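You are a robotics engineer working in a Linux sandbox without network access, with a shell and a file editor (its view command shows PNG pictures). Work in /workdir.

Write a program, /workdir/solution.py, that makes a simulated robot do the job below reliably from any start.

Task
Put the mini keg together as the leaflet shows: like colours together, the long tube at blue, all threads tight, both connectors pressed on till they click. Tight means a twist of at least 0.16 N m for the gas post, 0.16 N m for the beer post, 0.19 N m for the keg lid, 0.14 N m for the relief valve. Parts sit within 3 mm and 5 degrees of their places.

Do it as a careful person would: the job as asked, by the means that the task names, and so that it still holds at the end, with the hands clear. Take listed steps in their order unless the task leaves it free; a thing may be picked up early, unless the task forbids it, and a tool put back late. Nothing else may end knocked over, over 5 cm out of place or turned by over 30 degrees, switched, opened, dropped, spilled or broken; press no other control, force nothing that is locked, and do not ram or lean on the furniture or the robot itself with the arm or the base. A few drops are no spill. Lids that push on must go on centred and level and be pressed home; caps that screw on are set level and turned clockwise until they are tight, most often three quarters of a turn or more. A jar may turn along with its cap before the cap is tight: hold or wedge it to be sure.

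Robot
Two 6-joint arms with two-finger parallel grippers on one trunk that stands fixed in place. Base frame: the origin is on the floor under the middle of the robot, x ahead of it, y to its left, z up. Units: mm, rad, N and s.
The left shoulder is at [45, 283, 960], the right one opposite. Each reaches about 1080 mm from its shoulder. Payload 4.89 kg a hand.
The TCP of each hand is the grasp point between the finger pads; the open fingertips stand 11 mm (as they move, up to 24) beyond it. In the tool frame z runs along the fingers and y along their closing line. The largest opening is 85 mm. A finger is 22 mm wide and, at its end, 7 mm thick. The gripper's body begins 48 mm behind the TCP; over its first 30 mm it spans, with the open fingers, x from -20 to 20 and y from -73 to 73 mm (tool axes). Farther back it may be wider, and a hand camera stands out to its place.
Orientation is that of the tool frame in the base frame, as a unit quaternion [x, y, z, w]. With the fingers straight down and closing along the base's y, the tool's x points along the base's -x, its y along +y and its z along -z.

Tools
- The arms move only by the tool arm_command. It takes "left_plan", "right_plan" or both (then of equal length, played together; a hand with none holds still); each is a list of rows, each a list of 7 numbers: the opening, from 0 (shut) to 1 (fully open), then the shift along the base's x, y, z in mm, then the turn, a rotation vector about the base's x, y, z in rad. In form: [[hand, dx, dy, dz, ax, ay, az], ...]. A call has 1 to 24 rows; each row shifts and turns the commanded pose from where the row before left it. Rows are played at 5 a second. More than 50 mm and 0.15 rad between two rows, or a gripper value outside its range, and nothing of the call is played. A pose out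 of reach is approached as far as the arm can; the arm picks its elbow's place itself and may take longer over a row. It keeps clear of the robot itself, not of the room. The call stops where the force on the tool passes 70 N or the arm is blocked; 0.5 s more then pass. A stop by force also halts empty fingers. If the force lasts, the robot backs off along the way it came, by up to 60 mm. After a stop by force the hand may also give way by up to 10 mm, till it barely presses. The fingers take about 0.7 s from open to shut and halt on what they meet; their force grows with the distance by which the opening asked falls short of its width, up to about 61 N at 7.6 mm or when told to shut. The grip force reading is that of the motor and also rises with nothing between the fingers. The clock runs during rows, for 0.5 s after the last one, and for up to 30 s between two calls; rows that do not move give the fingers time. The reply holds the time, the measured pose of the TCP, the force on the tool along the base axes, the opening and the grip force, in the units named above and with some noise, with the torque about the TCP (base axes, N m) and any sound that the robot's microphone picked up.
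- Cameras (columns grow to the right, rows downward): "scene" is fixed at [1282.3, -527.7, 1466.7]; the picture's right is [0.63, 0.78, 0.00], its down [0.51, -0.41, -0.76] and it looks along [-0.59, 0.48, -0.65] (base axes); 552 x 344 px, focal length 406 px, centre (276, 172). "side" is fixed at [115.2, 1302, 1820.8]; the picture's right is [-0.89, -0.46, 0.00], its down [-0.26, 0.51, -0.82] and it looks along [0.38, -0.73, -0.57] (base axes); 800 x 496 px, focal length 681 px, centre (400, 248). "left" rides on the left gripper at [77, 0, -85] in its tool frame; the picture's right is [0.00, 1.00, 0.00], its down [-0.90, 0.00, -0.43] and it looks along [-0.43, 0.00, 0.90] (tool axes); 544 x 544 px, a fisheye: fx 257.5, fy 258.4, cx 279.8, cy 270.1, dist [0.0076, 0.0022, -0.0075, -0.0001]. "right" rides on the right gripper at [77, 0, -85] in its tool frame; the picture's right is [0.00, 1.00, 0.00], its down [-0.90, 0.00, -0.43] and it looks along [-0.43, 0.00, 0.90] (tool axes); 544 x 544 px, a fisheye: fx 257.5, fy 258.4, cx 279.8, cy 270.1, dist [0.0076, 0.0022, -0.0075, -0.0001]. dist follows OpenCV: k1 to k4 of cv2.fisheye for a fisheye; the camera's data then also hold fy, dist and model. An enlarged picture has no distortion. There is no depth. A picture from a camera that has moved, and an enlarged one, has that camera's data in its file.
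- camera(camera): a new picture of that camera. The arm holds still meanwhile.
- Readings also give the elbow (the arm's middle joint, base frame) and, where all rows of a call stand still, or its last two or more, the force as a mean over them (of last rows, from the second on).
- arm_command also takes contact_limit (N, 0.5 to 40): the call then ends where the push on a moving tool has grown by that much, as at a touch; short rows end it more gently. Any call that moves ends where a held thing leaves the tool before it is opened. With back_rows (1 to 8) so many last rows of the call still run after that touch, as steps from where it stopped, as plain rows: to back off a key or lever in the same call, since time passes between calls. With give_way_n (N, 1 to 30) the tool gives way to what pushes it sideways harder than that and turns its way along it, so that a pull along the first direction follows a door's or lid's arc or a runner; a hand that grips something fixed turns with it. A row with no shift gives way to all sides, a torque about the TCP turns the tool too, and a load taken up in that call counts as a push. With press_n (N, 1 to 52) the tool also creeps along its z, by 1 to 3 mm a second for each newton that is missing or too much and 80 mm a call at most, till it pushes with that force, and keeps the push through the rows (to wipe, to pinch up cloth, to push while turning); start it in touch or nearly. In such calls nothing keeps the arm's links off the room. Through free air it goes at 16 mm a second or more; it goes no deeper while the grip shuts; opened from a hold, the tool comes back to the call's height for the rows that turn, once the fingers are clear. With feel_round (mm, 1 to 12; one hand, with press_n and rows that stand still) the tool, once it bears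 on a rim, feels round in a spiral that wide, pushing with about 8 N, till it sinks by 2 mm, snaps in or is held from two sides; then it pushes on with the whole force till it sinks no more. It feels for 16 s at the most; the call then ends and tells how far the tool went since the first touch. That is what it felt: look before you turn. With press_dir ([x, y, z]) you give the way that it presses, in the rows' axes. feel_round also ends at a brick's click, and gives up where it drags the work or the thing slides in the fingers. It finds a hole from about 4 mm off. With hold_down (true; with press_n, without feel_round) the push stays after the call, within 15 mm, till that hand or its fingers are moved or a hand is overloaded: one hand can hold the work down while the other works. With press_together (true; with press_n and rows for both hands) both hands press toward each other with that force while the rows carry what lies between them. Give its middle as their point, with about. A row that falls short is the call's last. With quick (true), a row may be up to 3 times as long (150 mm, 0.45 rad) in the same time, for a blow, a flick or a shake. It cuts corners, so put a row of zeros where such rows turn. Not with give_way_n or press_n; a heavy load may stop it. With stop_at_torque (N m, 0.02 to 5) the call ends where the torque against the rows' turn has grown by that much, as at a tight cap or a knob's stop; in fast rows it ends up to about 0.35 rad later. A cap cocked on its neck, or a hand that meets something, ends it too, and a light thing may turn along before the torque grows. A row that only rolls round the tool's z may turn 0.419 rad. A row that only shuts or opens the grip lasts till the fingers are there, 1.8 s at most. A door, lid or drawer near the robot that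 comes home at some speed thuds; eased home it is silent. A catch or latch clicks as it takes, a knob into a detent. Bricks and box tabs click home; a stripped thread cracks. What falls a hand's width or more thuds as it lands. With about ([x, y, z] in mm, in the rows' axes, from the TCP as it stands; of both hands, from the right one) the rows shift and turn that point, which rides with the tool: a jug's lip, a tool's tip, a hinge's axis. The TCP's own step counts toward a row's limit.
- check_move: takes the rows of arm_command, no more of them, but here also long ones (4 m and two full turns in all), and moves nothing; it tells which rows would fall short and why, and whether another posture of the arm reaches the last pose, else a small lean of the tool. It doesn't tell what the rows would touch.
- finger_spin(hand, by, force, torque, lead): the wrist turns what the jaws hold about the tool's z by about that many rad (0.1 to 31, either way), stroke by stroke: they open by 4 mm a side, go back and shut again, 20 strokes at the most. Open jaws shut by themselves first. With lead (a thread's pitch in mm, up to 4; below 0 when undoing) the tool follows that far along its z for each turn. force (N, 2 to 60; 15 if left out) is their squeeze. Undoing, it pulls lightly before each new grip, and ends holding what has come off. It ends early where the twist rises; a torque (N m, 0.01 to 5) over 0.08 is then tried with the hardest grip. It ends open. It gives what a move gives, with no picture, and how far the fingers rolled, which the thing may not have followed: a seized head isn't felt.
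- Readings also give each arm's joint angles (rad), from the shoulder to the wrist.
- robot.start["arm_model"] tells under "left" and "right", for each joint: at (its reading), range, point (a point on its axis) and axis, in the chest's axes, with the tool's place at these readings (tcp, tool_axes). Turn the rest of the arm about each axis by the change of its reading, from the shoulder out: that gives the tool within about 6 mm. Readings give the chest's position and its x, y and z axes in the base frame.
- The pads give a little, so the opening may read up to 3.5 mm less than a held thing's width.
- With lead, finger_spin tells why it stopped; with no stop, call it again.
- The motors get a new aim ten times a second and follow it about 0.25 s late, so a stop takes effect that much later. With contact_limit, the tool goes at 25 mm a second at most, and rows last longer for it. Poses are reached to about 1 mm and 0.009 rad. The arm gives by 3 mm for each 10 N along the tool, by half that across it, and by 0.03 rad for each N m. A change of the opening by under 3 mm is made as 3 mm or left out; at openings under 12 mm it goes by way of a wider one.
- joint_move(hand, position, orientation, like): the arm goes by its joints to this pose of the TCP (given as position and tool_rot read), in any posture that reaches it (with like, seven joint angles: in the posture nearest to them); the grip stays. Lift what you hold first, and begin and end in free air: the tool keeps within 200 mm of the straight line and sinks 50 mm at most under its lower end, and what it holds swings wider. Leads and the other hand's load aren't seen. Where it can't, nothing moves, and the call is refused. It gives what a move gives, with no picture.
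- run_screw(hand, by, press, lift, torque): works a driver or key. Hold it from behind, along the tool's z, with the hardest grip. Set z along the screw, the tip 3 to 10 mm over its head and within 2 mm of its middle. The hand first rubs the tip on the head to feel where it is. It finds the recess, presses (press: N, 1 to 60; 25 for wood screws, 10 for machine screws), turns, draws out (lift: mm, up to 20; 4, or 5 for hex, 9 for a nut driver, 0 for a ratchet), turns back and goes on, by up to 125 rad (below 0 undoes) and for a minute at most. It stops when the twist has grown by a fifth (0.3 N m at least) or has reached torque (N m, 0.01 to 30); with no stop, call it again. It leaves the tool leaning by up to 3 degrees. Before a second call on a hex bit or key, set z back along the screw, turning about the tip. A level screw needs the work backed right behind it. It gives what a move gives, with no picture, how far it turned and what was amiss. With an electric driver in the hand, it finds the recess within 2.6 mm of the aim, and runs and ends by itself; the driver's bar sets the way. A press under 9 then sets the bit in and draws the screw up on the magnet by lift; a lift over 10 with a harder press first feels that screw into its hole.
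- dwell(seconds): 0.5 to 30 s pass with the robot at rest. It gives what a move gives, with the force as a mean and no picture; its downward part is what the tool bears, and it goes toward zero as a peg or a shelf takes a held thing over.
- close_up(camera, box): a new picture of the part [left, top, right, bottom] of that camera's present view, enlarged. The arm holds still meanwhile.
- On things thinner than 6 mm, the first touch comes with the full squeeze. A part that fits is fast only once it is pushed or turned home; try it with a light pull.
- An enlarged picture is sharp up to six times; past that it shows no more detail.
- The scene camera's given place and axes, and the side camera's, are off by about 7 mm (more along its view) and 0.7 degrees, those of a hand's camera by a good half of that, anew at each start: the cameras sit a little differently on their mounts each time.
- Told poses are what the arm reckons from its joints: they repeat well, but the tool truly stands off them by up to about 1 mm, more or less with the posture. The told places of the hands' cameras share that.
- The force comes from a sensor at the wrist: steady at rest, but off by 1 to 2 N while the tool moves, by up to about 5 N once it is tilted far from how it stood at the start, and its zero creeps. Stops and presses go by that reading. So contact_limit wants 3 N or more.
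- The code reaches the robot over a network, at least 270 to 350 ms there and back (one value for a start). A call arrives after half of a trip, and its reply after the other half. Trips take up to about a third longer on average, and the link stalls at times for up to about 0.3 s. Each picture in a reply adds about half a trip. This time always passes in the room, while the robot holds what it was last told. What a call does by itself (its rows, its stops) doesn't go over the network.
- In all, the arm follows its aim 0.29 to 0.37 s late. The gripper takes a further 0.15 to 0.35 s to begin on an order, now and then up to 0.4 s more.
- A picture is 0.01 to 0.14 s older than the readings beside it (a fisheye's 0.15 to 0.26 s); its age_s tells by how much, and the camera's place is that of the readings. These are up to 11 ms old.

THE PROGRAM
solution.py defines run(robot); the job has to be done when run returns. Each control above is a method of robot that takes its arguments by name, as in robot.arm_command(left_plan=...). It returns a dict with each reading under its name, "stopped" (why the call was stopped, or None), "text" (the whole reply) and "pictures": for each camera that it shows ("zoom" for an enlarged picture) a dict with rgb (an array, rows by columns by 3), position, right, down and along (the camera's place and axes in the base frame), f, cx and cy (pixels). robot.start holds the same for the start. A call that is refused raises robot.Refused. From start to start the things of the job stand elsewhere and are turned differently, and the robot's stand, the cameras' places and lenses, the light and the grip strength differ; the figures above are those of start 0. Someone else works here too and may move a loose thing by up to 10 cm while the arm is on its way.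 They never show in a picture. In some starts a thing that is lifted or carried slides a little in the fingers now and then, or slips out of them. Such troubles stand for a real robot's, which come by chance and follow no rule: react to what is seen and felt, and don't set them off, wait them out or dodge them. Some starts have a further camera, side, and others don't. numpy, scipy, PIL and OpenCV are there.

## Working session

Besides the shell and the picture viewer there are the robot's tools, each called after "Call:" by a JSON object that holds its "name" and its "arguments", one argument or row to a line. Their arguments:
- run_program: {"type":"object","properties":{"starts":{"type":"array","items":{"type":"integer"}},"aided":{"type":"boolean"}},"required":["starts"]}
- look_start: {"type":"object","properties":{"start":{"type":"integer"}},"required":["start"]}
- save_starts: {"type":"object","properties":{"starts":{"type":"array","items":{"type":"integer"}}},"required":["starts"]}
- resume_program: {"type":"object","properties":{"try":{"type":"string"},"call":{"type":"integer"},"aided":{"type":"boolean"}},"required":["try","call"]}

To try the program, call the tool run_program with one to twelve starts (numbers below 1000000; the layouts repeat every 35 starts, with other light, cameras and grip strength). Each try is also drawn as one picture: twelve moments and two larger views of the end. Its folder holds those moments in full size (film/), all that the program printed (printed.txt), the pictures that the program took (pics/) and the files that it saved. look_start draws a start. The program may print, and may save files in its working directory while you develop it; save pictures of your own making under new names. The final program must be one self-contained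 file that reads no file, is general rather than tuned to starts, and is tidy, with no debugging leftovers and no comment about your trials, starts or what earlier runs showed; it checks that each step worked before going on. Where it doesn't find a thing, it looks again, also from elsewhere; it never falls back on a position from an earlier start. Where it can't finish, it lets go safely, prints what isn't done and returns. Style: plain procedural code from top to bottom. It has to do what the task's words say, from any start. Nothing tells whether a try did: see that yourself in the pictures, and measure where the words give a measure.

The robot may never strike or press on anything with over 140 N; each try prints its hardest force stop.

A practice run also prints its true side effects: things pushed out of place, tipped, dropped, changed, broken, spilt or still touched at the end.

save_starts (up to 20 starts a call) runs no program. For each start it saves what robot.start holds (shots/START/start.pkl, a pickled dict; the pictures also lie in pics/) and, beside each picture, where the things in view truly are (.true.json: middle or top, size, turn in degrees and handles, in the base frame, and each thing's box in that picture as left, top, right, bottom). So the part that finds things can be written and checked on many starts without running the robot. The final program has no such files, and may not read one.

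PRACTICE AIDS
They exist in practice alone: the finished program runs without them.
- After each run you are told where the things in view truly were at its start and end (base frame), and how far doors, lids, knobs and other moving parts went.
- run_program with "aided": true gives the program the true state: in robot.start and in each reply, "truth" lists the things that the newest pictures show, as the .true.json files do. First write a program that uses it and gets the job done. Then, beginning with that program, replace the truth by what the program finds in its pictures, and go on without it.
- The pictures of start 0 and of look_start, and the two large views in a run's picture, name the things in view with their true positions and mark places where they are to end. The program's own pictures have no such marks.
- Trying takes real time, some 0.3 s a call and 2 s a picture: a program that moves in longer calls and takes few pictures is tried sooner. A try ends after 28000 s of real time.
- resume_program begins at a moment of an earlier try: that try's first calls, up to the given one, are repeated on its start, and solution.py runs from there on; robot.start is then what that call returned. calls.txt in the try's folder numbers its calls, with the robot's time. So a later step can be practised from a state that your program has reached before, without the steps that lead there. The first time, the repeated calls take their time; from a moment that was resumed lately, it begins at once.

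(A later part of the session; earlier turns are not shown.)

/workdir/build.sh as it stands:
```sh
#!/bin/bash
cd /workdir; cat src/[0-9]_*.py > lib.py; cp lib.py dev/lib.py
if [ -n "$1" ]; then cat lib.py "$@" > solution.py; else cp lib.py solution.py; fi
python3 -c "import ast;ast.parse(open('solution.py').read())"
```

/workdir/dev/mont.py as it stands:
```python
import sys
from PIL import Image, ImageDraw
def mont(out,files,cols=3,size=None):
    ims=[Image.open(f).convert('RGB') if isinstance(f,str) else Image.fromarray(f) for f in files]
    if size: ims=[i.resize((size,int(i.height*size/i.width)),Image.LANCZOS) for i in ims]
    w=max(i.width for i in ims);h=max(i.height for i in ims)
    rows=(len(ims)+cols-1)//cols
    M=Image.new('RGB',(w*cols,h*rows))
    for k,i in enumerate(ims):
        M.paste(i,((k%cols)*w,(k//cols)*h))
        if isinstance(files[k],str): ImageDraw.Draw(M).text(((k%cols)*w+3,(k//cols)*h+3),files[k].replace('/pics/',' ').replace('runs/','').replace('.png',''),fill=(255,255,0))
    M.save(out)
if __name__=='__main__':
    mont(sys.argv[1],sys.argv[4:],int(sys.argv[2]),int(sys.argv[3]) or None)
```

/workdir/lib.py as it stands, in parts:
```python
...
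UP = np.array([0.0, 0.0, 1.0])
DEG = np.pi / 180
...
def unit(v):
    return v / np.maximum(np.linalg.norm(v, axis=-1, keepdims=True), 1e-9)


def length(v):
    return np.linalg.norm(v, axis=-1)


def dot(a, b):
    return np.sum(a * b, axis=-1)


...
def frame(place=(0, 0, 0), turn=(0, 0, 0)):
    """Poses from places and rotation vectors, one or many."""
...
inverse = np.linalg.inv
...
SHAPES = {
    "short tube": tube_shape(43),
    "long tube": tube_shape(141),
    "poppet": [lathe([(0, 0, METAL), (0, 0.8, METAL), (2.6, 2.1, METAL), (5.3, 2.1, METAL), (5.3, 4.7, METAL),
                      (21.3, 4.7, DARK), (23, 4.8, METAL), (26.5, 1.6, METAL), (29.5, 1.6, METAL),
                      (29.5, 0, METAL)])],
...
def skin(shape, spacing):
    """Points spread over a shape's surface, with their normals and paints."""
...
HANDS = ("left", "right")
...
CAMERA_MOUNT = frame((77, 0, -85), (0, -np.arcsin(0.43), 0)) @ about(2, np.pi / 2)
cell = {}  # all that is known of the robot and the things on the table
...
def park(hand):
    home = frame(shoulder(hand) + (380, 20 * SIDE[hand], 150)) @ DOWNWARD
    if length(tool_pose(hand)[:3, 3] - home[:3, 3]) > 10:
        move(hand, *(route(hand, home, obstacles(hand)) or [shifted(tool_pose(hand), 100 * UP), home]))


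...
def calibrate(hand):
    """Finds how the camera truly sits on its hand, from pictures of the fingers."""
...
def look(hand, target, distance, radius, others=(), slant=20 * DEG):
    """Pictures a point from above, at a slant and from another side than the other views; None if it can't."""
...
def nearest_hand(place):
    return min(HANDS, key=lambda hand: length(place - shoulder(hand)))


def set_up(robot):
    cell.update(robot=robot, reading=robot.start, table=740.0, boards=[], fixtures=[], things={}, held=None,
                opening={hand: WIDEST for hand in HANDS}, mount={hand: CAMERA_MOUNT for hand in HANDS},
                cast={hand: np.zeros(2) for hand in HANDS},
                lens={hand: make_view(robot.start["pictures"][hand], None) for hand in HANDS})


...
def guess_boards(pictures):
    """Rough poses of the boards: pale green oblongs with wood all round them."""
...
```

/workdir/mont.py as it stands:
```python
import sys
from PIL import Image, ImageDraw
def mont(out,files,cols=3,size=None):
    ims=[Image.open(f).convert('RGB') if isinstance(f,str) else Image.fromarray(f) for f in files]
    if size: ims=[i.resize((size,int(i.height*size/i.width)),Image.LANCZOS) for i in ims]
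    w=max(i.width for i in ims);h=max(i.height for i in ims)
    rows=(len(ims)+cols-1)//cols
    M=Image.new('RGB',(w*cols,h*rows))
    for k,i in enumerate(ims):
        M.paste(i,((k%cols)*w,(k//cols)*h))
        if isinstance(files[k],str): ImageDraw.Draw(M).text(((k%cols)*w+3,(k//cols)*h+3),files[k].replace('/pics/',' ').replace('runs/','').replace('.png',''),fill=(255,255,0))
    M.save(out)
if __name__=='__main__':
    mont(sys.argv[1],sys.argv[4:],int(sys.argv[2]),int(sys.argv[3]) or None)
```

```bash
cd /workdir && mkdir -p exp && cat > exp/common.py <<'E'


# ---- development only
import sys, pickle, time, traceback
np.set_printoptions(precision=2,suppress=True,linewidth=200)
TRUTH={}
NAMES={'mini keg':'keg','short dip tube':'short tube','long dip tube':'long tube','keg lid':'lid','relief valve':'valve'}
def note_truth(r):
    for t in r.get('truth') or []:
        if isinstance(t,str): continue
        n=NAMES.get(t['name'],t['name'])
        if n=='poppet':
            ks=[k for k in TRUTH if k.startswith('poppet')]
            near=[k for k in ks if length(np.subtract(TRUTH[k]['centre'],t['centre']))<120]
            n=near[0] if near else 'poppet%d'%len(ks)
        TRUTH[n]=t
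class Spy:
    def __init__(s,r): s.r=r; s.start=r.start; s.Refused=r.Refused; s.n=0; s.last=r.start; s.take(r.start)
    def take(s,x):
        t=x.get('truth')
        if isinstance(t,dict): t=t.get('things')
        note_truth({'truth':t})
    def __getattr__(s,k):
        def f(**a):
            x=getattr(s.r,k)(**a); s.n+=1; s.last=x; s.take(x); return x
        return f
def slim(v,**k):
    return None if v is None else dict({a:b for a,b in v.items() if a not in('maps',)},**k)
def run(robot):
    sys.stdout=open('log.txt','w',buffering=1)
    try: main(Spy(robot))
    except Exception: traceback.print_exc(file=sys.stdout)
E
cat > exp/collect.py <<'E'
def main(robot):
    set_up(robot); D=[]; t0=time.time()
    cell['boards']=guess_boards(robot.start['pictures'])
    mid=(cell['boards'][0][:3,3]+cell['boards'][1][:3,3])/2
    ahead=unit(np.cross(cell['boards'][0][:3,3]-cell['boards'][1][:3,3],UP)); ahead*=np.sign(dot(ahead,mid))
    side=np.cross(UP,ahead)
    cell['fixtures']=[np.array([mid+ahead*(200+.5*h)+side*y+UP*h for h in range(0,270,15) for y in range(-330,330,15)])]
    for h in HANDS:
        park(h); print(h,calibrate(h),(inverse(CAMERA_MOUNT)@cell['mount'][h])[:3,3],time.time()-t0)
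    V=[]
    for k in range(2):
        V.append(look(nearest_hand(mid),mid+130*UP,330,170,V)); D.append(slim(V[-1],tag='mid'))
    for i,b in enumerate(cell['boards']):
        for x,y in((-100,-90),(-100,90),(100,90),(100,-90)):
            p=b[:3,3]+x*ahead+y*side; D.append(slim(look(nearest_hand(b[:3,3]),p,340,165,slant=12*DEG),tag='survey%d'%i)); print(p,D[-1] is None,robot.n,time.time()-t0)
    for n,t in TRUTH.items():
        s=n.rstrip('01')
        if s in SHAPES: cell['things'][n]={'pose':frame([*t['centre'][:2],t['foot_top_z'][0]]),'cloud':skin(SHAPES[s],5)[0]}
    for n in sorted(cell['things'],key=lambda n:dot(side,np.array(TRUTH[n]['centre']))):
        p=np.array(TRUTH[n]['centre'],float); V=[]
        if n=='keg': p[2]=885
        if n=='long tube': p[2]=860
        for k in range(2+(n=='keg')):
            v=look(nearest_hand(p),p,200,{'keg':85,'long tube':60}.get(n,50),V); print(n,v is None,robot.n,cell['reading']['time_s'],time.time()-t0)
            if v: V.append(v); D.append(slim(v,tag=n))
    pickle.dump(dict(views=D,truth=TRUTH,mount=cell['mount'],boards=cell['boards'],start=dict(robot.start)),open('data.pkl','wb'))
    for h in HANDS: park(h)
E
./build.sh exp/common.py exp/collect.py
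```

```text
(no output)
```

Call:
{"name": "run_program", "arguments": {
  "starts": [0,23],
  "aided": true
}}

```text
start 0: the program ran to its end; ended at 161 s after 85 calls; force stops 0; side effects: none; picture: runs/009_start0/film.png
truly, at the start (base frame, mm): mini keg middle [779.0, 29.0, 817.0], turned 40.0 degrees; short dip tube middle [917.0, 303.0, 770.0], turned 114.0 degrees; poppet middle [632.0, 366.0, 745.0], turned -21.0 degrees; long dip tube middle [867.0, -308.0, 819.0], turned -91.0 degrees; poppet middle [821.0, -223.0, 754.0], turned 96.0 degrees; gas post middle [945.0, 352.0, 753.0], turned -22.0 degrees; gas connector middle [667.0, 299.0, 759.0], turned -128.0 degrees; beer post middle [650.0, -161.0, 753.0], turned 114.0 degrees; beer connector middle [666.0, -358.0, 756.0], turned -118.0 degrees; keg lid middle [779.0, 240.0, 764.0], turned -52.0 degrees; relief valve middle [957.0, -271.0, 753.0], turned -53.0 degrees; gas fitting board middle [793.0, 295.0, 753.0], turned -86.0 degrees; beer fitting board middle [778.0, -266.0, 762.0], turned -91.0 degrees
truly, at the end (base frame, mm): mini keg middle [779.0, 29.0, 817.0], turned 40.0 degrees; short dip tube middle [917.0, 303.0, 770.0], turned 114.0 degrees; poppet middle [632.0, 366.0, 745.0], turned -21.0 degrees; long dip tube middle [867.0, -308.0, 819.0], turned -91.0 degrees; poppet middle [821.0, -223.0, 754.0], turned 96.0 degrees; gas post middle [945.0, 352.0, 753.0], turned -22.0 degrees; gas connector middle [667.0, 299.0, 759.0], turned -128.0 degrees; beer post middle [650.0, -161.0, 753.0], turned 114.0 degrees; beer connector middle [666.0, -358.0, 756.0], turned -118.0 degrees; keg lid middle [779.0, 240.0, 764.0], turned -52.0 degrees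; relief valve middle [957.0, -271.0, 753.0], turned -53.0 degrees; kitchen scale tare button middle [365.0, -664.0, 839.0], slid to -0.0 (shut 0.0, open 2.0); kitchen scale middle [420.0, -750.0, 829.0], turned 180.0 degrees; sponge middle [660.0, -690.0, 836.0], turned 0.0 degrees
truly, parts that move: kitchen scale tare button slides from 0 (shut) to 2 (open) mm: -0 at the start, -0 to -0 on the way, -0 at the end

start 23: the program ran to its end; ended at 149 s after 81 calls; force stops 0; side effects: none; picture: runs/009_start23/film.png
truly, at the start (base frame, mm): mini keg middle [583.0, -500.0, 817.0], turned -156.0 degrees; short dip tube middle [900.0, -369.0, 770.0], turned 70.0 degrees; poppet middle [813.0, -403.0, 755.0], turned 124.0 degrees; long dip tube middle [449.0, -782.0, 819.0], turned -131.0 degrees; poppet middle [323.0, -695.0, 754.0], turned -80.0 degrees; gas post middle [669.0, -263.0, 754.0], turned -46.0 degrees; gas connector middle [867.0, -201.0, 756.0], turned 121.0 degrees; beer post middle [394.0, -650.0, 762.0], turned 2.0 degrees; beer connector middle [375.0, -540.0, 755.0], turned -31.0 degrees; keg lid middle [762.0, -215.0, 764.0], turned 95.0 degrees; relief valve middle [413.0, -768.0, 762.0], turned -157.0 degrees; sponge middle [15.0, -919.0, 836.0], turned -45.0 degrees; pastry ball middle [-28.0, -1061.0, 836.0], turned -4.0 degrees; pastry ball middle [-77.0, -1011.0, 836.0], turned 38.0 degrees; beer fitting board middle [408.0, -692.0, 762.0], turned -131.0 degrees
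truly, at the end (base frame, mm): mini keg middle [583.0, -500.0, 817.0], turned -156.0 degrees; short dip tube middle [900.0, -369.0, 770.0], turned 70.0 degrees; poppet middle [813.0, -403.0, 755.0], turned 124.0 degrees; long dip tube middle [449.0, -782.0, 819.0], turned -131.0 degrees; poppet middle [323.0, -695.0, 754.0], turned -80.0 degrees; gas post middle [669.0, -263.0, 754.0], turned -46.0 degrees; gas connector middle [867.0, -201.0, 756.0], turned 121.0 degrees; beer post middle [394.0, -650.0, 762.0], turned 2.0 degrees; beer connector middle [375.0, -540.0, 755.0], turned -31.0 degrees; keg lid middle [762.0, -215.0, 764.0], turned 95.0 degrees; relief valve middle [413.0, -768.0, 762.0], turned -157.0 degrees; beer fitting board middle [408.0, -692.0, 762.0], turned -131.0 degrees
truly, parts that move: pizza box left back ear turns from 90 (shut) to 0 (open) degrees: 0 at the start, 0 to 0 on the way, 0 at the end
```

```bash
cd /workdir; cat runs/009_start0/log.txt; cat runs/009_start23/log.txt
```

```text
left True [ 0.09 -3.71 10.32] 10.898016691207886
right True [-0.34 -0.66  0.44] 21.572166442871094
[ 678.11 -359.85  749.  ] False 21 37.12024545669556
[ 681.94 -179.89  749.  ] False 23 40.014177322387695
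[ 881.89 -184.15  749.  ] False 25 42.73968267440796
[ 878.06 -364.11  749.  ] False 27 44.98912024497986
[690.11 204.15 749.  ] False 30 50.46584486961365
[693.94 384.11 749.  ] False 32 53.10476756095886
[893.89 379.85 749.  ] False 34 55.81501007080078
[890.06 199.89 749.  ] False 36 57.92856693267822
beer connector False 39 75.5 63.44582962989807
beer connector False 41 78.7 66.20222592353821
long tube False 43 81.9 68.61807680130005
long tube False 45 86.5 71.84755825996399
valve False 47 89.0 73.93734622001648
valve False 49 92.6 76.80120182037354
poppet1 False 51 95.3 78.99836826324463
poppet1 False 53 99.1 82.04655385017395
beer post False 55 103.1 85.16871976852417
beer post False 57 107.3 88.56214189529419
keg False 60 115.0 94.21619367599487
keg False 62 120.6 98.65671873092651
keg False 64 124.2 101.45959997177124
lid False 66 127.2 104.18821740150452
lid False 68 130.6 107.24669170379639
gas connector False 70 133.2 109.59791231155396
gas connector False 72 136.4 112.33406496047974
short tube False 74 139.4 115.4385187625885
short tube False 76 142.9 118.2776095867157
gas post False 78 145.3 120.4426417350769
gas post False 80 148.4 123.09981393814087
poppet0 False 82 151.8 125.85628008842468
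poppet0 False 84 155.2 128.57743954658508
left True [4.46 0.34 1.8 ] 12.010142087936401
right True [1.18 0.49 4.98] 23.602560997009277
[ 681.92 -278.98  749.  ] False 20 32.511685848236084
[ 812.88 -155.5   749.  ] False 22 36.235291719436646
[ 950.08 -301.02  749.  ] False 24 38.835052251815796
[ 819.12 -424.5   749.  ] False 26 41.2177460193634
[ 261.92 -674.98  749.  ] False 28 44.97369360923767
[ 392.88 -551.5   749.  ] False 30 47.315746784210205
[ 530.08 -697.02  749.  ] False 32 49.745673418045044
[ 399.12 -820.5   749.  ] False 34 52.094995975494385
poppet1 False 36 62.5 54.62360143661499
poppet1 False 38 67.1 57.789374589920044
valve False 40 70.9 60.675981521606445
valve False 42 75.7 63.91954803466797
long tube False 44 78.2 65.82003021240234
long tube False 46 81.6 68.44809818267822
beer post False 48 84.4 70.62039923667908
beer post False 50 89.7 74.40048146247864
beer connector False 52 92.8 76.75850296020508
beer connector False 54 97.0 80.05122709274292
keg False 56 102.0 83.65744662284851
keg False 58 105.4 86.35505867004395
keg False 60 108.3 89.01890397071838
gas post False 62 114.3 93.314462184906
gas post False 64 117.7 96.06418347358704
poppet0 False 66 120.6 98.9178557395935
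poppet0 False 68 124.8 102.31696915626526
short tube False 70 127.8 104.78978753089905
short tube False 72 131.2 107.47659301757812
lid False 74 134.6 110.40577793121338
lid False 76 137.7 113.12756156921387
gas connector False 78 140.9 115.82751178741455
gas connector False 80 144.0 118.79446411132812
```

```bash
cd /workdir; rm -f pics/m.png; python3 - <<'E'
import pickle
from mont import mont
d=pickle.load(open('runs/009_start0/data.pkl','rb'))
print([v['tag'] for v in d['views']]); print(d['truth'].keys())
mont('pics/m.png',[v['rgb'] for v in d['views'][:12]],4,400)
E
```

```text
['mid', 'mid', 'survey0', 'survey0', 'survey0', 'survey0', 'survey1', 'survey1', 'survey1', 'survey1', 'beer connector', 'beer connector', 'long tube', 'long tube', 'valve', 'valve', 'poppet1', 'poppet1', 'beer post', 'beer post', 'keg', 'keg', 'keg', 'lid', 'lid', 'gas connector', 'gas connector', 'short tube', 'short tube', 'gas post', 'gas post', 'poppet0', 'poppet0']
dict_keys(['keg', 'short tube', 'poppet0', 'long tube', 'poppet1', 'gas post', 'gas connector', 'beer post', 'beer connector', 'lid', 'valve', 'gas fitting board', 'beer fitting board', 'kitchen scale tare button', 'kitchen scale', 'sponge', 'mini keg leaflet', 'griddle'])
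```

View /workdir/pics/m.png

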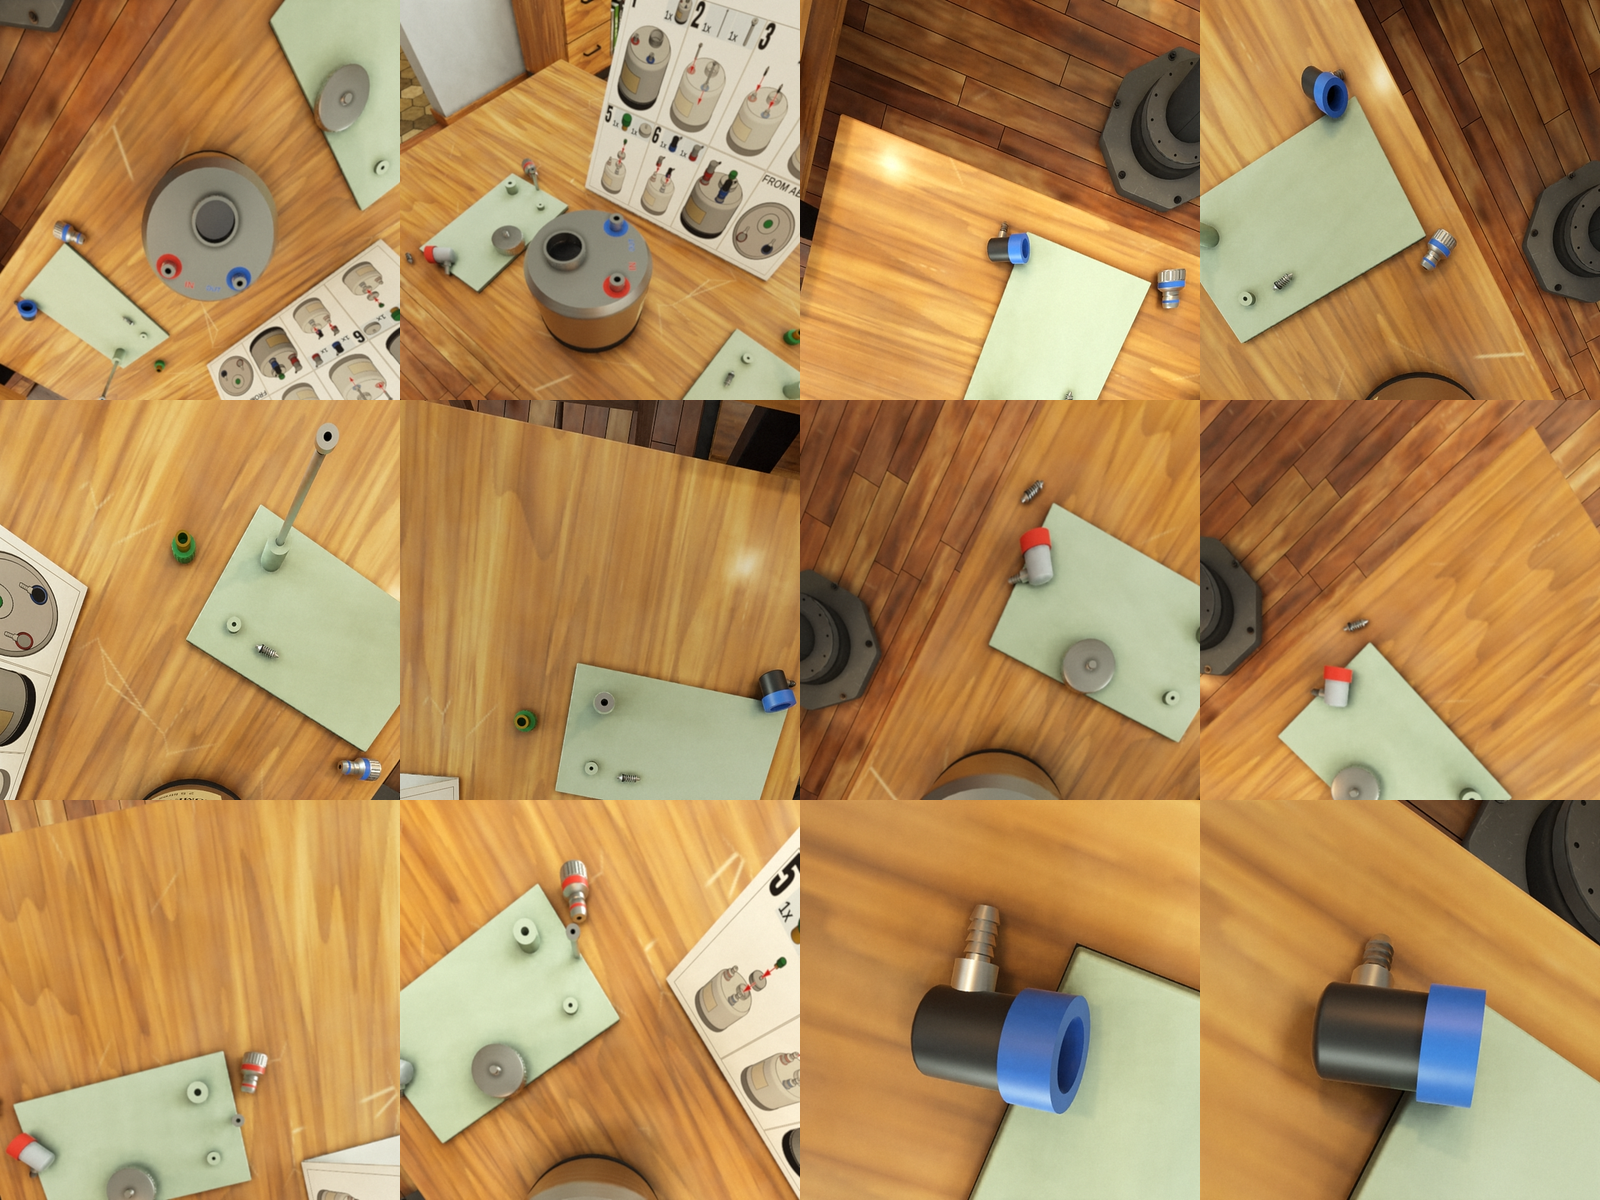

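Call:
{"name": "run_program", "arguments": {
  "starts": [1,2,3,4,5,6,7,8,9,10,11,12],
  "aided": true
}}

```text
start 1: the program ran to its end; ended at 161 s after 85 calls; force stops 0; side effects: none; picture: runs/010_start1/film.png
truly, at the start (base frame, mm): mini keg middle [776.0, 6.0, 817.0], turned 78.0 degrees; short dip tube middle [920.0, 316.0, 761.0], turned 98.0 degrees; poppet middle [699.0, 418.0, 755.0], turned -10.0 degrees; long dip tube middle [909.0, -322.0, 819.0], turned -88.0 degrees; poppet middle [833.0, -230.0, 754.0], turned 67.0 degrees; gas post middle [842.0, 305.0, 763.0], turned -142.0 degrees; gas connector middle [659.0, 239.0, 758.0], turned -113.0 degrees; beer post middle [757.0, -167.0, 753.0], turned 67.0 degrees; beer connector middle [797.0, -346.0, 760.0], turned 65.0 degrees; keg lid middle [716.0, 370.0, 764.0], turned 89.0 degrees; relief valve middle [773.0, -281.0, 762.0], turned 43.0 degrees; gas fitting board middle [773.0, 334.0, 753.0], turned -88.0 degrees; beer fitting board middle [818.0, -285.0, 762.0], turned -88.0 degrees
truly, at the end (base frame, mm): mini keg middle [776.0, 6.0, 817.0], turned 78.0 degrees; short dip tube middle [920.0, 316.0, 761.0], turned 98.0 degrees; poppet middle [699.0, 418.0, 755.0], turned -10.0 degrees; long dip tube middle [909.0, -322.0, 819.0], turned -88.0 degrees; poppet middle [833.0, -230.0, 754.0], turned 67.0 degrees; gas post middle [842.0, 305.0, 763.0], turned -142.0 degrees; gas connector middle [659.0, 239.0, 758.0], turned -113.0 degrees; beer post middle [757.0, -167.0, 753.0], turned 67.0 degrees; beer connector middle [797.0, -346.0, 760.0], turned 65.0 degrees; keg lid middle [716.0, 370.0, 764.0], turned 89.0 degrees; relief valve middle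 [773.0, -281.0, 762.0], turned 43.0 degrees; kitchen scale tare button middle [365.0, -664.0, 839.0], slid to -0.0 (shut 0.0, open 2.0); kitchen scale middle [420.0, -750.0, 829.0], turned 180.0 degrees; sponge middle [660.0, -690.0, 836.0], turned 0.0 degrees
truly, parts that move: kitchen scale tare button slides from 0 (shut) to 2 (open) mm: -0 at the start, -0 to -0 on the way, -0 at the end

start 2: the program ran to its end; ended at 145 s after 83 calls; force stops 0; side effects: none; picture: runs/010_start2/film.png
truly, at the start (base frame, mm): mini keg middle [792.0, 50.0, 817.0], turned -171.0 degrees; short dip tube middle [801.0, 215.0, 745.0], turned 127.0 degrees; poppet middle [658.0, 330.0, 754.0], turned -8.0 degrees; long dip tube middle [878.0, -322.0, 819.0], turned -88.0 degrees; poppet middle [902.0, -349.0, 754.0], turned -78.0 degrees; gas post middle [845.0, 447.0, 753.0], turned 92.0 degrees; gas connector middle [705.0, 280.0, 760.0], turned 20.0 degrees; beer post middle [810.0, -281.0, 762.0], turned -30.0 degrees; beer connector middle [667.0, -204.0, 756.0], turned 55.0 degrees; keg lid middle [899.0, 288.0, 764.0], turned -133.0 degrees; relief valve middle [644.0, -330.0, 753.0], turned 113.0 degrees; beer fitting board middle [786.0, -285.0, 762.0], turned -88.0 degrees; gas fitting board middle [771.0, 331.0, 753.0], turned -92.0 degrees
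truly, at the end (base frame, mm): mini keg middle [792.0, 50.0, 817.0], turned -171.0 degrees; short dip tube middle [801.0, 215.0, 745.0], turned 127.0 degrees; poppet middle [658.0, 330.0, 754.0], turned -8.0 degrees; long dip tube middle [878.0, -322.0, 819.0], turned -88.0 degrees; poppet middle [902.0, -349.0, 754.0], turned -78.0 degrees; gas post middle [845.0, 447.0, 753.0], turned 92.0 degrees; gas connector middle [705.0, 280.0, 760.0], turned 20.0 degrees; beer post middle [810.0, -281.0, 762.0], turned -30.0 degrees; beer connector middle [667.0, -204.0, 756.0], turned 55.0 degrees; keg lid middle [899.0, 288.0, 764.0], turned -133.0 degrees; relief valve middle [644.0, -330.0, 753.0], turned 113.0 degrees; kitchen scale tare button middle [365.0, -664.0, 839.0], slid to -0.0 (shut 0.0, open 2.0); kitchen scale middle [420.0, -750.0, 829.0], turned 180.0 degrees; sponge middle [660.0, -690.0, 836.0], turned 0.0 degrees
truly, parts that move: kitchen scale tare button slides from 0 (shut) to 2 (open) mm: -0 at the start, -0 to -0 on the way, -0 at the end

start 3: the program ran to its end; ended at 171 s after 85 calls; force stops 0; side effects: none; picture: runs/010_start3/film.png
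truly, at the start (base frame, mm): mini keg middle [744.0, 16.0, 817.0], turned 146.0 degrees; short dip tube middle [841.0, 327.0, 770.0], turned -70.0 degrees; poppet middle [922.0, 248.0, 755.0], turned 51.0 degrees; long dip tube middle [864.0, -343.0, 819.0], turned -107.0 degrees; poppet middle [746.0, -192.0, 754.0], turned 93.0 degrees; gas post middle [924.0, 298.0, 753.0], turned -17.0 degrees; gas connector middle [665.0, 299.0, 760.0], turned -177.0 degrees; beer post middle [929.0, -330.0, 753.0], turned -21.0 degrees; beer connector middle [661.0, -230.0, 757.0], turned 105.0 degrees; keg lid middle [685.0, 372.0, 764.0], turned 66.0 degrees; relief valve middle [755.0, -351.0, 762.0], turned -124.0 degrees; gas fitting board middle [772.0, 319.0, 753.0], turned -90.0 degrees; beer fitting board middle [790.0, -279.0, 762.0], turned -107.0 degrees
truly, at the end (base frame, mm): mini keg middle [744.0, 16.0, 817.0], turned 146.0 degrees; short dip tube middle [841.0, 327.0, 770.0], turned -70.0 degrees; poppet middle [922.0, 248.0, 755.0], turned 51.0 degrees; long dip tube middle [864.0, -343.0, 819.0], turned -107.0 degrees; poppet middle [746.0, -192.0, 754.0], turned 93.0 degrees; gas post middle [924.0, 298.0, 753.0], turned -17.0 degrees; gas connector middle [665.0, 299.0, 760.0], turned -177.0 degrees; beer post middle [929.0, -330.0, 753.0], turned -21.0 degrees; beer connector middle [661.0, -230.0, 757.0], turned 105.0 degrees; keg lid middle [685.0, 372.0, 764.0], turned 66.0 degrees; relief valve middle [755.0, -351.0, 762.0], turned -124.0 degrees; kitchen scale tare button middle [365.0, -664.0, 839.0], slid to -0.0 (shut 0.0, open 2.0); kitchen scale middle [420.0, -750.0, 829.0], turned 180.0 degrees; sponge middle [660.0, -690.0, 836.0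], turned 0.0 degrees
truly, parts that move: kitchen scale tare button slides from 0 (shut) to 2 (open) mm: -0 at the start, -0 to -0 on the way, -0 at the end

start 4: the program ran to its end; ended at 162 s after 85 calls; force stops 0; side effects: none; picture: runs/010_start4/film.png
truly, at the start (base frame, mm): mini keg middle [761.0, 35.0, 817.0], turned -138.0 degrees; short dip tube middle [825.0, 423.0, 761.0], turned -57.0 degrees; poppet middle [815.0, 353.0, 754.0], turned -83.0 degrees; long dip tube middle [887.0, -318.0, 819.0], turned -90.0 degrees; poppet middle [908.0, -348.0, 754.0], turned -155.0 degrees; gas post middle [869.0, 416.0, 753.0], turned 97.0 degrees; gas connector middle [722.0, 356.0, 759.0], turned 59.0 degrees; beer post middle [755.0, -173.0, 753.0], turned 71.0 degrees; beer connector middle [687.0, -197.0, 758.0], turned 56.0 degrees; keg lid middle [728.0, 270.0, 764.0], turned -36.0 degrees; relief valve middle [637.0, -350.0, 753.0], turned -65.0 degrees
truly, at the end (base frame, mm): mini keg middle [761.0, 35.0, 817.0], turned -138.0 degrees; short dip tube middle [825.0, 423.0, 761.0], turned -57.0 degrees; poppet middle [815.0, 353.0, 754.0], turned -83.0 degrees; long dip tube middle [887.0, -318.0, 819.0], turned -90.0 degrees; poppet middle [908.0, -348.0, 754.0], turned -155.0 degrees; gas post middle [869.0, 416.0, 753.0], turned 97.0 degrees; gas connector middle [722.0, 356.0, 759.0], turned 59.0 degrees; beer post middle [755.0, -173.0, 753.0], turned 71.0 degrees; beer connector middle [687.0, -197.0, 758.0], turned 56.0 degrees; keg lid middle [728.0, 270.0, 764.0], turned -36.0 degrees; relief valve middle [637.0, -350.0, 753.0], turned -65.0 degrees; kitchen scale tare button middle [365.0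, -664.0, 839.0], slid to -0.0 (shut 0.0, open 2.0); kitchen scale middle [420.0, -750.0, 829.0], turned 180.0 degrees; sponge middle [660.0, -690.0, 836.0], turned 0.0 degrees
truly, parts that move: kitchen scale tare button slides from 0 (shut) to 2 (open) mm: -0 at the start, -0 to -0 on the way, -0 at the end

start 5: the program ran to its end; ended at 150 s after 83 calls; force stops 0; side effects: none; picture: runs/010_start5/film.png
truly, at the start (base frame, mm): mini keg middle [805.0, 85.0, 817.0], turned -136.0 degrees; short dip tube middle [894.0, 369.0, 770.0], turned 43.0 degrees; poppet middle [864.0, 414.0, 754.0], turned -158.0 degrees; long dip tube middle [862.0, -318.0, 819.0], turned -90.0 degrees; poppet middle [805.0, -179.0, 755.0], turned 85.0 degrees; gas post middle [727.0, 267.0, 762.0], turned -148.0 degrees; gas connector middle [772.0, 440.0, 751.0], turned 109.0 degrees; beer post middle [745.0, -169.0, 753.0], turned 127.0 degrees; beer connector middle [739.0, -316.0, 760.0], turned -122.0 degrees; keg lid middle [644.0, 313.0, 762.0], turned -81.0 degrees; relief valve middle [677.0, -242.0, 762.0], turned 105.0 degrees; beer fitting board middle [772.0, -279.0, 762.0], turned -90.0 degrees; gas fitting board middle [781.0, 330.0, 753.0], turned -86.0 degrees; sponge middle [660.0, -690.0, 836.0], turned 0.0 degrees
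truly, at the end (base frame, mm): mini keg middle [805.0, 85.0, 817.0], turned -136.0 degrees; short dip tube middle [894.0, 369.0, 770.0], turned 43.0 degrees; poppet middle [864.0, 414.0, 754.0], turned -158.0 degrees; long dip tube middle [862.0, -318.0, 819.0], turned -90.0 degrees; poppet middle [805.0, -179.0, 755.0], turned 85.0 degrees; gas post middle [727.0, 267.0, 762.0], turned -148.0 degrees; gas connector middle [772.0, 440.0, 751.0], turned 109.0 degrees; beer post middle [745.0, -169.0, 753.0], turned 127.0 degrees; beer connector middle [739.0, -316.0, 760.0], turned -122.0 degrees; keg lid middle [644.0, 313.0, 762.0], turned -81.0 degrees; relief valve middle [677.0, -242.0, 762.0], turned 105.0 degrees; kitchen scale tare button middle [365.0, -664.0, 839.0], slid to -0.0 (shut 0.0, open 2.0); kitchen scale middle [420.0, -750.0, 829.0], turned 180.0 degrees; sponge middle [660.0, -690.0, 836.0], turned 0.0 degrees
truly, parts that move: kitchen scale tare button slides from 0 (shut) to 2 (open) mm: -0 at the start, -0 to -0 on the way, -0 at the end

start 6: the program ran to its end; ended at 166 s after 85 calls; force stops 0; side effects: none; picture: runs/010_start6/film.png
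truly, at the start (base frame, mm): mini keg middle [812.0, -16.0, 817.0], turned -1.0 degrees; short dip tube middle [825.0, 248.0, 761.0], turned 17.0 degrees; poppet middle [638.0, 377.0, 755.0], turned -22.0 degrees; long dip tube middle [869.0, -322.0, 819.0], turned -82.0 degrees; poppet middle [706.0, -177.0, 755.0], turned -30.0 degrees; gas post middle [761.0, 332.0, 763.0], turned -13.0 degrees; gas connector middle [699.0, 332.0, 760.0], turned -89.0 degrees; beer post middle [829.0, -344.0, 763.0], turned 45.0 degrees; beer connector middle [727.0, -350.0, 760.0], turned -164.0 degrees; keg lid middle [840.0, 305.0, 764.0], turned 110.0 degrees; relief valve middle [672.0, -271.0, 762.0], turned 173.0 degrees; gas fitting board middle [816.0, 369.0, 753.0], turned -74.0 degrees; beer fitting board middle [774.0, -295.0, 762.0], turned -82.0 degrees
truly, at the end (base frame, mm): mini keg middle [812.0, -16.0, 817.0], turned -1.0 degrees; short dip tube middle [825.0, 248.0, 761.0], turned 17.0 degrees; poppet middle [638.0, 377.0, 755.0], turned -22.0 degrees; long dip tube middle [869.0, -322.0, 819.0], turned -82.0 degrees; poppet middle [706.0, -177.0, 755.0], turned -30.0 degrees; gas post middle [761.0, 332.0, 763.0], turned -13.0 degrees; gas connector middle [699.0, 332.0, 760.0], turned -89.0 degrees; beer post middle [829.0, -344.0, 763.0], turned 45.0 degrees; beer connector middle [727.0, -350.0, 760.0], turned -164.0 degrees; keg lid middle [840.0, 305.0, 764.0], turned 110.0 degrees; relief valve middle [672.0, -271.0, 762.0], turned 173.0 degrees; kitchen scale tare button middle [365.0, -664.0, 839.0], slid to -0.0 (shut 0.0, open 2.0); kitchen scale middle [420.0, -750.0, 829.0], turned 180.0 degrees; sponge middle [660.0, -690.0, 836.0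], turned 0.0 degrees
truly, parts that move: kitchen scale tare button slides from 0 (shut) to 2 (open) mm: -0 at the start, -0 to -0 on the way, -0 at the end

start 7: the program ran to its end; ended at 165 s after 85 calls; force stops 0; side effects: none; picture: runs/010_start7/film.png
truly, at the start (base frame, mm): mini keg middle [845.0, 4.0, 817.0], turned 162.0 degrees; short dip tube middle [933.0, 378.0, 770.0], turned 53.0 degrees; poppet middle [908.0, 361.0, 754.0], turned -80.0 degrees; long dip tube middle [943.0, -278.0, 819.0], turned -85.0 degrees; poppet middle [862.0, -184.0, 754.0], turned 108.0 degrees; gas post middle [706.0, 372.0, 756.0], turned 124.0 degrees; gas connector middle [703.0, 281.0, 755.0], turned -177.0 degrees; beer post middle [824.0, -230.0, 763.0], turned -21.0 degrees; beer connector middle [741.0, -305.0, 760.0], turned -21.0 degrees; keg lid middle [861.0, 248.0, 764.0], turned 76.0 degrees; relief valve middle [891.0, -362.0, 753.0], turned 150.0 degrees; gas fitting board middle [853.0, 301.0, 753.0], turned -83.0 degrees; beer fitting board middle [850.0, -246.0, 762.0], turned -85.0 degrees
truly, at the end (base frame, mm): mini keg middle [845.0, 4.0, 817.0], turned 162.0 degrees; short dip tube middle [933.0, 378.0, 770.0], turned 53.0 degrees; poppet middle [908.0, 361.0, 754.0], turned -80.0 degrees; long dip tube middle [943.0, -278.0, 819.0], turned -85.0 degrees; poppet middle [862.0, -184.0, 754.0], turned 108.0 degrees; gas post middle [706.0, 372.0, 756.0], turned 124.0 degrees; gas connector middle [703.0, 281.0, 755.0], turned -177.0 degrees; beer post middle [824.0, -230.0, 763.0], turned -21.0 degrees; beer connector middle [741.0, -305.0, 760.0], turned -21.0 degrees; keg lid middle [861.0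, 248.0, 764.0], turned 76.0 degrees; relief valve middle [891.0, -362.0, 753.0], turned 150.0 degrees; kitchen scale tare button middle [415.0, -664.0, 839.0], slid to -0.0 (shut 0.0, open 2.0); kitchen scale middle [470.0, -750.0, 829.0], turned 180.0 degrees
truly, parts that move: kitchen scale tare button slides from 0 (shut) to 2 (open) mm: -0 at the start, -0 to -0 on the way, -0 at the end; pizza box left lid wing turns from 90 (shut) to 0 (open) degrees: 0 at the start, 0 to 0 on the way, 0 at the end

start 8: the program ran to its end; ended at 146 s after 84 calls; force stops 0; side effects: none; picture: runs/010_start8/film.png
truly, at the start (base frame, mm): mini keg middle [803.0, 40.0, 817.0], turned 59.0 degrees; short dip tube middle [893.0, 247.0, 770.0], turned -130.0 degrees; poppet middle [734.0, 325.0, 754.0], turned 77.0 degrees; long dip tube middle [909.0, -375.0, 819.0], turned -96.0 degrees; poppet middle [789.0, -244.0, 754.0], turned 84.0 degrees; gas post middle [917.0, 297.0, 762.0], turned -133.0 degrees; gas connector middle [676.0, 370.0, 756.0], turned -162.0 degrees; beer post middle [954.0, -252.0, 756.0], turned 50.0 degrees; beer connector middle [729.0, -252.0, 759.0], turned 56.0 degrees; keg lid middle [830.0, 266.0, 764.0], turned -26.0 degrees; relief valve middle [732.0, -345.0, 762.0], turned -83.0 degrees; gas fitting board middle [821.0, 322.0, 753.0], turned -93.0 degrees
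truly, at the end (base frame, mm): mini keg middle [803.0, 40.0, 817.0], turned 59.0 degrees; short dip tube middle [893.0, 247.0, 770.0], turned -130.0 degrees; poppet middle [734.0, 325.0, 754.0], turned 77.0 degrees; long dip tube middle [909.0, -375.0, 819.0], turned -96.0 degrees; poppet middle [789.0, -244.0, 754.0], turned 84.0 degrees; gas post middle [917.0, 297.0, 762.0], turned -133.0 degrees; gas connector middle [676.0, 370.0, 756.0], turned -162.0 degrees; beer post middle [954.0, -252.0, 756.0], turned 50.0 degrees; beer connector middle [729.0, -252.0, 759.0], turned 56.0 degrees; keg lid middle [830.0, 266.0, 764.0], turned -26.0 degrees; relief valve middle [732.0, -345.0, 762.0], turned -83.0 degrees; kitchen scale tare button middle [415.0, -714.0, 839.0], slid to -0.0 (shut 0.0, open 2.0)
truly, parts that move: kitchen scale tare button slides from 0 (shut) to 2 (open) mm: -0 at the start, -0 to -0 on the way, -0 at the end

start 9: the program ran to its end; ended at 149 s after 84 calls; force stops 0; side effects: none; picture: runs/010_start9/film.png
truly, at the start (base frame, mm): mini keg middle [798.0, -15.0, 817.0], turned 107.0 degrees; short dip tube middle [875.0, 369.0, 770.0], turned -170.0 degrees; poppet middle [775.0, 372.0, 754.0], turned -40.0 degrees; long dip tube middle [866.0, -340.0, 819.0], turned -86.0 degrees; poppet middle [896.0, -327.0, 754.0], turned -54.0 degrees; gas post middle [924.0, 309.0, 763.0], turned 166.0 degrees; gas connector middle [683.0, 355.0, 760.0], turned 112.0 degrees; beer post middle [651.0, -379.0, 763.0], turned 82.0 degrees; beer connector middle [733.0, -223.0, 756.0], turned 56.0 degrees; keg lid middle [671.0, 219.0, 761.0], turned -116.0 degrees; relief valve middle [923.0, -239.0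, 753.0], turned 40.0 degrees; gas fitting board middle [793.0, 298.0, 753.0], turned -90.0 degrees; beer fitting board middle [773.0, -307.0, 762.0], turned -86.0 degrees
truly, at the end (base frame, mm): mini keg middle [798.0, -15.0, 817.0], turned 107.0 degrees; short dip tube middle [875.0, 369.0, 770.0], turned -170.0 degrees; poppet middle [775.0, 372.0, 754.0], turned -40.0 degrees; long dip tube middle [866.0, -340.0, 819.0], turned -86.0 degrees; poppet middle [896.0, -327.0, 754.0], turned -54.0 degrees; gas post middle [924.0, 309.0, 763.0], turned 166.0 degrees; gas connector middle [683.0, 355.0, 760.0], turned 112.0 degrees; beer post middle [651.0, -379.0, 763.0], turned 82.0 degrees; beer connector middle [733.0, -223.0, 756.0], turned 56.0 degrees; keg lid middle [671.0, 219.0, 761.0], turned -116.0 degrees; relief valve middle [923.0, -239.0, 753.0], turned 40.0 degrees; kitchen scale tare button middle [365.0, -714.0, 839.0], slid to -0.0 (shut 0.0, open 2.0)
truly, parts that move: kitchen scale tare button slides from 0 (shut) to 2 (open) mm: -0 at the start, -0 to -0 on the way, -0 at the end

start 10: the program ran to its end; ended at 150 s after 83 calls; force stops 0; side effects: none; picture: runs/010_start10/film.png
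truly, at the start (base frame, mm): mini keg middle [799.0, 1.0, 817.0], turned 109.0 degrees; short dip tube middle [875.0, 371.0, 770.0], turned -161.0 degrees; poppet middle [734.0, 239.0, 755.0], turned -173.0 degrees; long dip tube middle [857.0, -311.0, 819.0], turned -94.0 degrees; poppet middle [806.0, -267.0, 754.0], turned -69.0 degrees; gas post middle [944.0, 364.0, 753.0], turned 2.0 degrees; gas connector middle [773.0, 409.0, 760.0], turned 123.0 degrees; beer post middle [737.0, -276.0, 763.0], turned -144.0 degrees; beer connector middle [654.0, -228.0, 759.0], turned 120.0 degrees; keg lid middle [659.0, 288.0, 761.0], turned -124.0 degrees; relief valve middle [764.0, -193.0, 762.0], turned 178.0 degrees; beer fitting board middle [770.0, -265.0, 762.0], turned -94.0 degrees; gas fitting board middle [778.0, 363.0, 753.0], turned -88.0 degrees; sponge middle [660.0, -690.0, 836.0], turned 0.0 degrees
truly, at the end (base frame, mm): mini keg middle [799.0, 1.0, 817.0], turned 109.0 degrees; short dip tube middle [875.0, 371.0, 770.0], turned -161.0 degrees; poppet middle [734.0, 239.0, 755.0], turned -173.0 degrees; long dip tube middle [857.0, -311.0, 819.0], turned -94.0 degrees; poppet middle [806.0, -267.0, 754.0], turned -69.0 degrees; gas post middle [944.0, 364.0, 753.0], turned 2.0 degrees; gas connector middle [773.0, 409.0, 760.0], turned 123.0 degrees; beer post middle [737.0, -276.0, 763.0], turned -144.0 degrees; beer connector middle [654.0, -228.0, 759.0], turned 120.0 degrees; keg lid middle [659.0, 288.0, 761.0], turned -124.0 degrees; relief valve middle [764.0, -193.0, 762.0], turned 178.0 degrees; kitchen scale tare button middle [365.0, -664.0, 839.0], slid to -0.0 (shut 0.0, open 2.0); kitchen scale middle [420.0, -750.0, 829.0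], turned 180.0 degrees; sponge middle [660.0, -690.0, 836.0], turned 0.0 degrees
truly, parts that move: kitchen scale tare button slides from 0 (shut) to 2 (open) mm: -0 at the start, -0 to -0 on the way, -0 at the end; pizza box left back ear turns from 90 (shut) to 0 (open) degrees: 0 at the start, 0 to 0 on the way, 0 at the end

start 11: the program ran to its end; ended at 156 s after 84 calls; force stops 0; side effects: none; picture: runs/010_start11/film.png
truly, at the start (base frame, mm): mini keg middle [852.0, -36.0, 817.0], turned 149.0 degrees; short dip tube middle [935.0, 319.0, 770.0], turned -73.0 degrees; poppet middle [938.0, 270.0, 754.0], turned 31.0 degrees; long dip tube middle [920.0, -360.0, 819.0], turned -90.0 degrees; poppet middle [753.0, -224.0, 745.0], turned 1.0 degrees; gas post middle [828.0, 295.0, 762.0], turned -160.0 degrees; gas connector middle [722.0, 368.0, 756.0], turned -159.0 degrees; beer post middle [868.0, -201.0, 753.0], turned -126.0 degrees; beer connector middle [735.0, -297.0, 760.0], turned -111.0 degrees; keg lid middle [918.0, 193.0, 762.0], turned -42.0 degrees; relief valve middle [736.0, -410.0, 753.0], turned 168.0 degrees; gas fitting board middle [813.0, 284.0, 753.0], turned -90.0 degrees
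truly, at the end (base frame, mm): mini keg middle [852.0, -36.0, 817.0], turned 149.0 degrees; short dip tube middle [935.0, 319.0, 770.0], turned -73.0 degrees; poppet middle [938.0, 270.0, 754.0], turned 31.0 degrees; long dip tube middle [920.0, -360.0, 819.0], turned -90.0 degrees; poppet middle [753.0, -224.0, 745.0], turned 1.0 degrees; gas post middle [828.0, 295.0, 762.0], turned -160.0 degrees; gas connector middle [722.0, 368.0, 756.0], turned -159.0 degrees; beer post middle [868.0, -201.0, 753.0], turned -126.0 degrees; beer connector middle [735.0, -297.0, 760.0], turned -111.0 degrees; keg lid middle [918.0, 193.0, 762.0], turned -42.0 degrees; relief valve middle [736.0, -410.0, 753.0], turned 168.0 degrees; kitchen scale tare button middle [415.0, -714.0, 839.0], slid to -0.0 (shut 0.0, open 2.0)
truly, parts that move: kitchen scale tare button slides from 0 (shut) to 2 (open) mm: -0 at the start, -0 to -0 on the way, -0 at the end

start 12: the program ran to its end; ended at 147 s after 83 calls; force stops 0; side effects: none; picture: runs/010_start12/film.png
truly, at the start (base frame, mm): mini keg middle [843.0, 53.0, 817.0], turned -96.0 degrees; short dip tube middle [915.0, 342.0, 770.0], turned -172.0 degrees; poppet middle [882.0, 397.0, 745.0], turned -79.0 degrees; long dip tube middle [883.0, -331.0, 819.0], turned -93.0 degrees; poppet middle [854.0, -351.0, 754.0], turned -98.0 degrees; gas post middle [742.0, 408.0, 753.0], turned 99.0 degrees; gas connector middle [635.0, 325.0, 755.0], turned 159.0 degrees; beer post middle [755.0, -194.0, 756.0], turned 37.0 degrees; beer connector middle [745.0, -312.0, 760.0], turned -159.0 degrees; keg lid middle [864.0, 259.0, 764.0], turned 149.0 degrees; relief valve middle [839.0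, -247.0, 762.0], turned 85.0 degrees; beer fitting board middle [795.0, -286.0, 762.0], turned -93.0 degrees; gas fitting board middle [785.0, 295.0, 753.0], turned -96.0 degrees
truly, at the end (base frame, mm): mini keg middle [843.0, 53.0, 817.0], turned -96.0 degrees; short dip tube middle [915.0, 342.0, 770.0], turned -172.0 degrees; poppet middle [882.0, 397.0, 745.0], turned -79.0 degrees; long dip tube middle [883.0, -331.0, 819.0], turned -93.0 degrees; poppet middle [854.0, -351.0, 754.0], turned -98.0 degrees; gas post middle [742.0, 408.0, 753.0], turned 99.0 degrees; gas connector middle [635.0, 325.0, 755.0], turned 159.0 degrees; beer post middle [755.0, -194.0, 756.0], turned 37.0 degrees; beer connector middle [745.0, -312.0, 760.0], turned -159.0 degrees; keg lid middle [864.0, 259.0, 764.0], turned 149.0 degrees; relief valve middle [839.0, -247.0, 762.0], turned 85.0 degrees; kitchen scale tare button middle [365.0, -664.0, 839.0], slid to -0.0 (shut 0.0, open 2.0); kitchen scale middle [420.0, -750.0, 829.0], turned 180.0 degrees; sponge middle [660.0, -690.0, 836.0], turned 0.0 degrees
truly, parts that move: kitchen scale tare button slides from 0 (shut) to 2 (open) mm: -0 at the start, -0 to -0 on the way, -0 at the end
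```

```bash
cd /workdir; grep -h -c "True" runs/010_*/log.txt | xargs; tail -qn1 runs/010_*/log.txt
```

```text
2 2 2 2 2 2 2 2 2 2 2 2
poppet0 False 84 156.4 151.8363745212555
gas connector False 82 144.1 149.22859048843384
gas connector False 83 150.5 146.1858251094818
gas post False 82 141.4 149.68635773658752
gas post False 82 139.2 142.48034191131592
lid False 84 165.2 163.2022886276245
short tube False 84 157.0 157.99296164512634
gas connector False 82 144.9 145.14389181137085
poppet0 False 84 160.4 158.86784720420837
short tube False 84 159.7 158.4655568599701
gas connector False 83 140.9 138.6842212677002
poppet0 False 83 144.6 143.7079722881317
```

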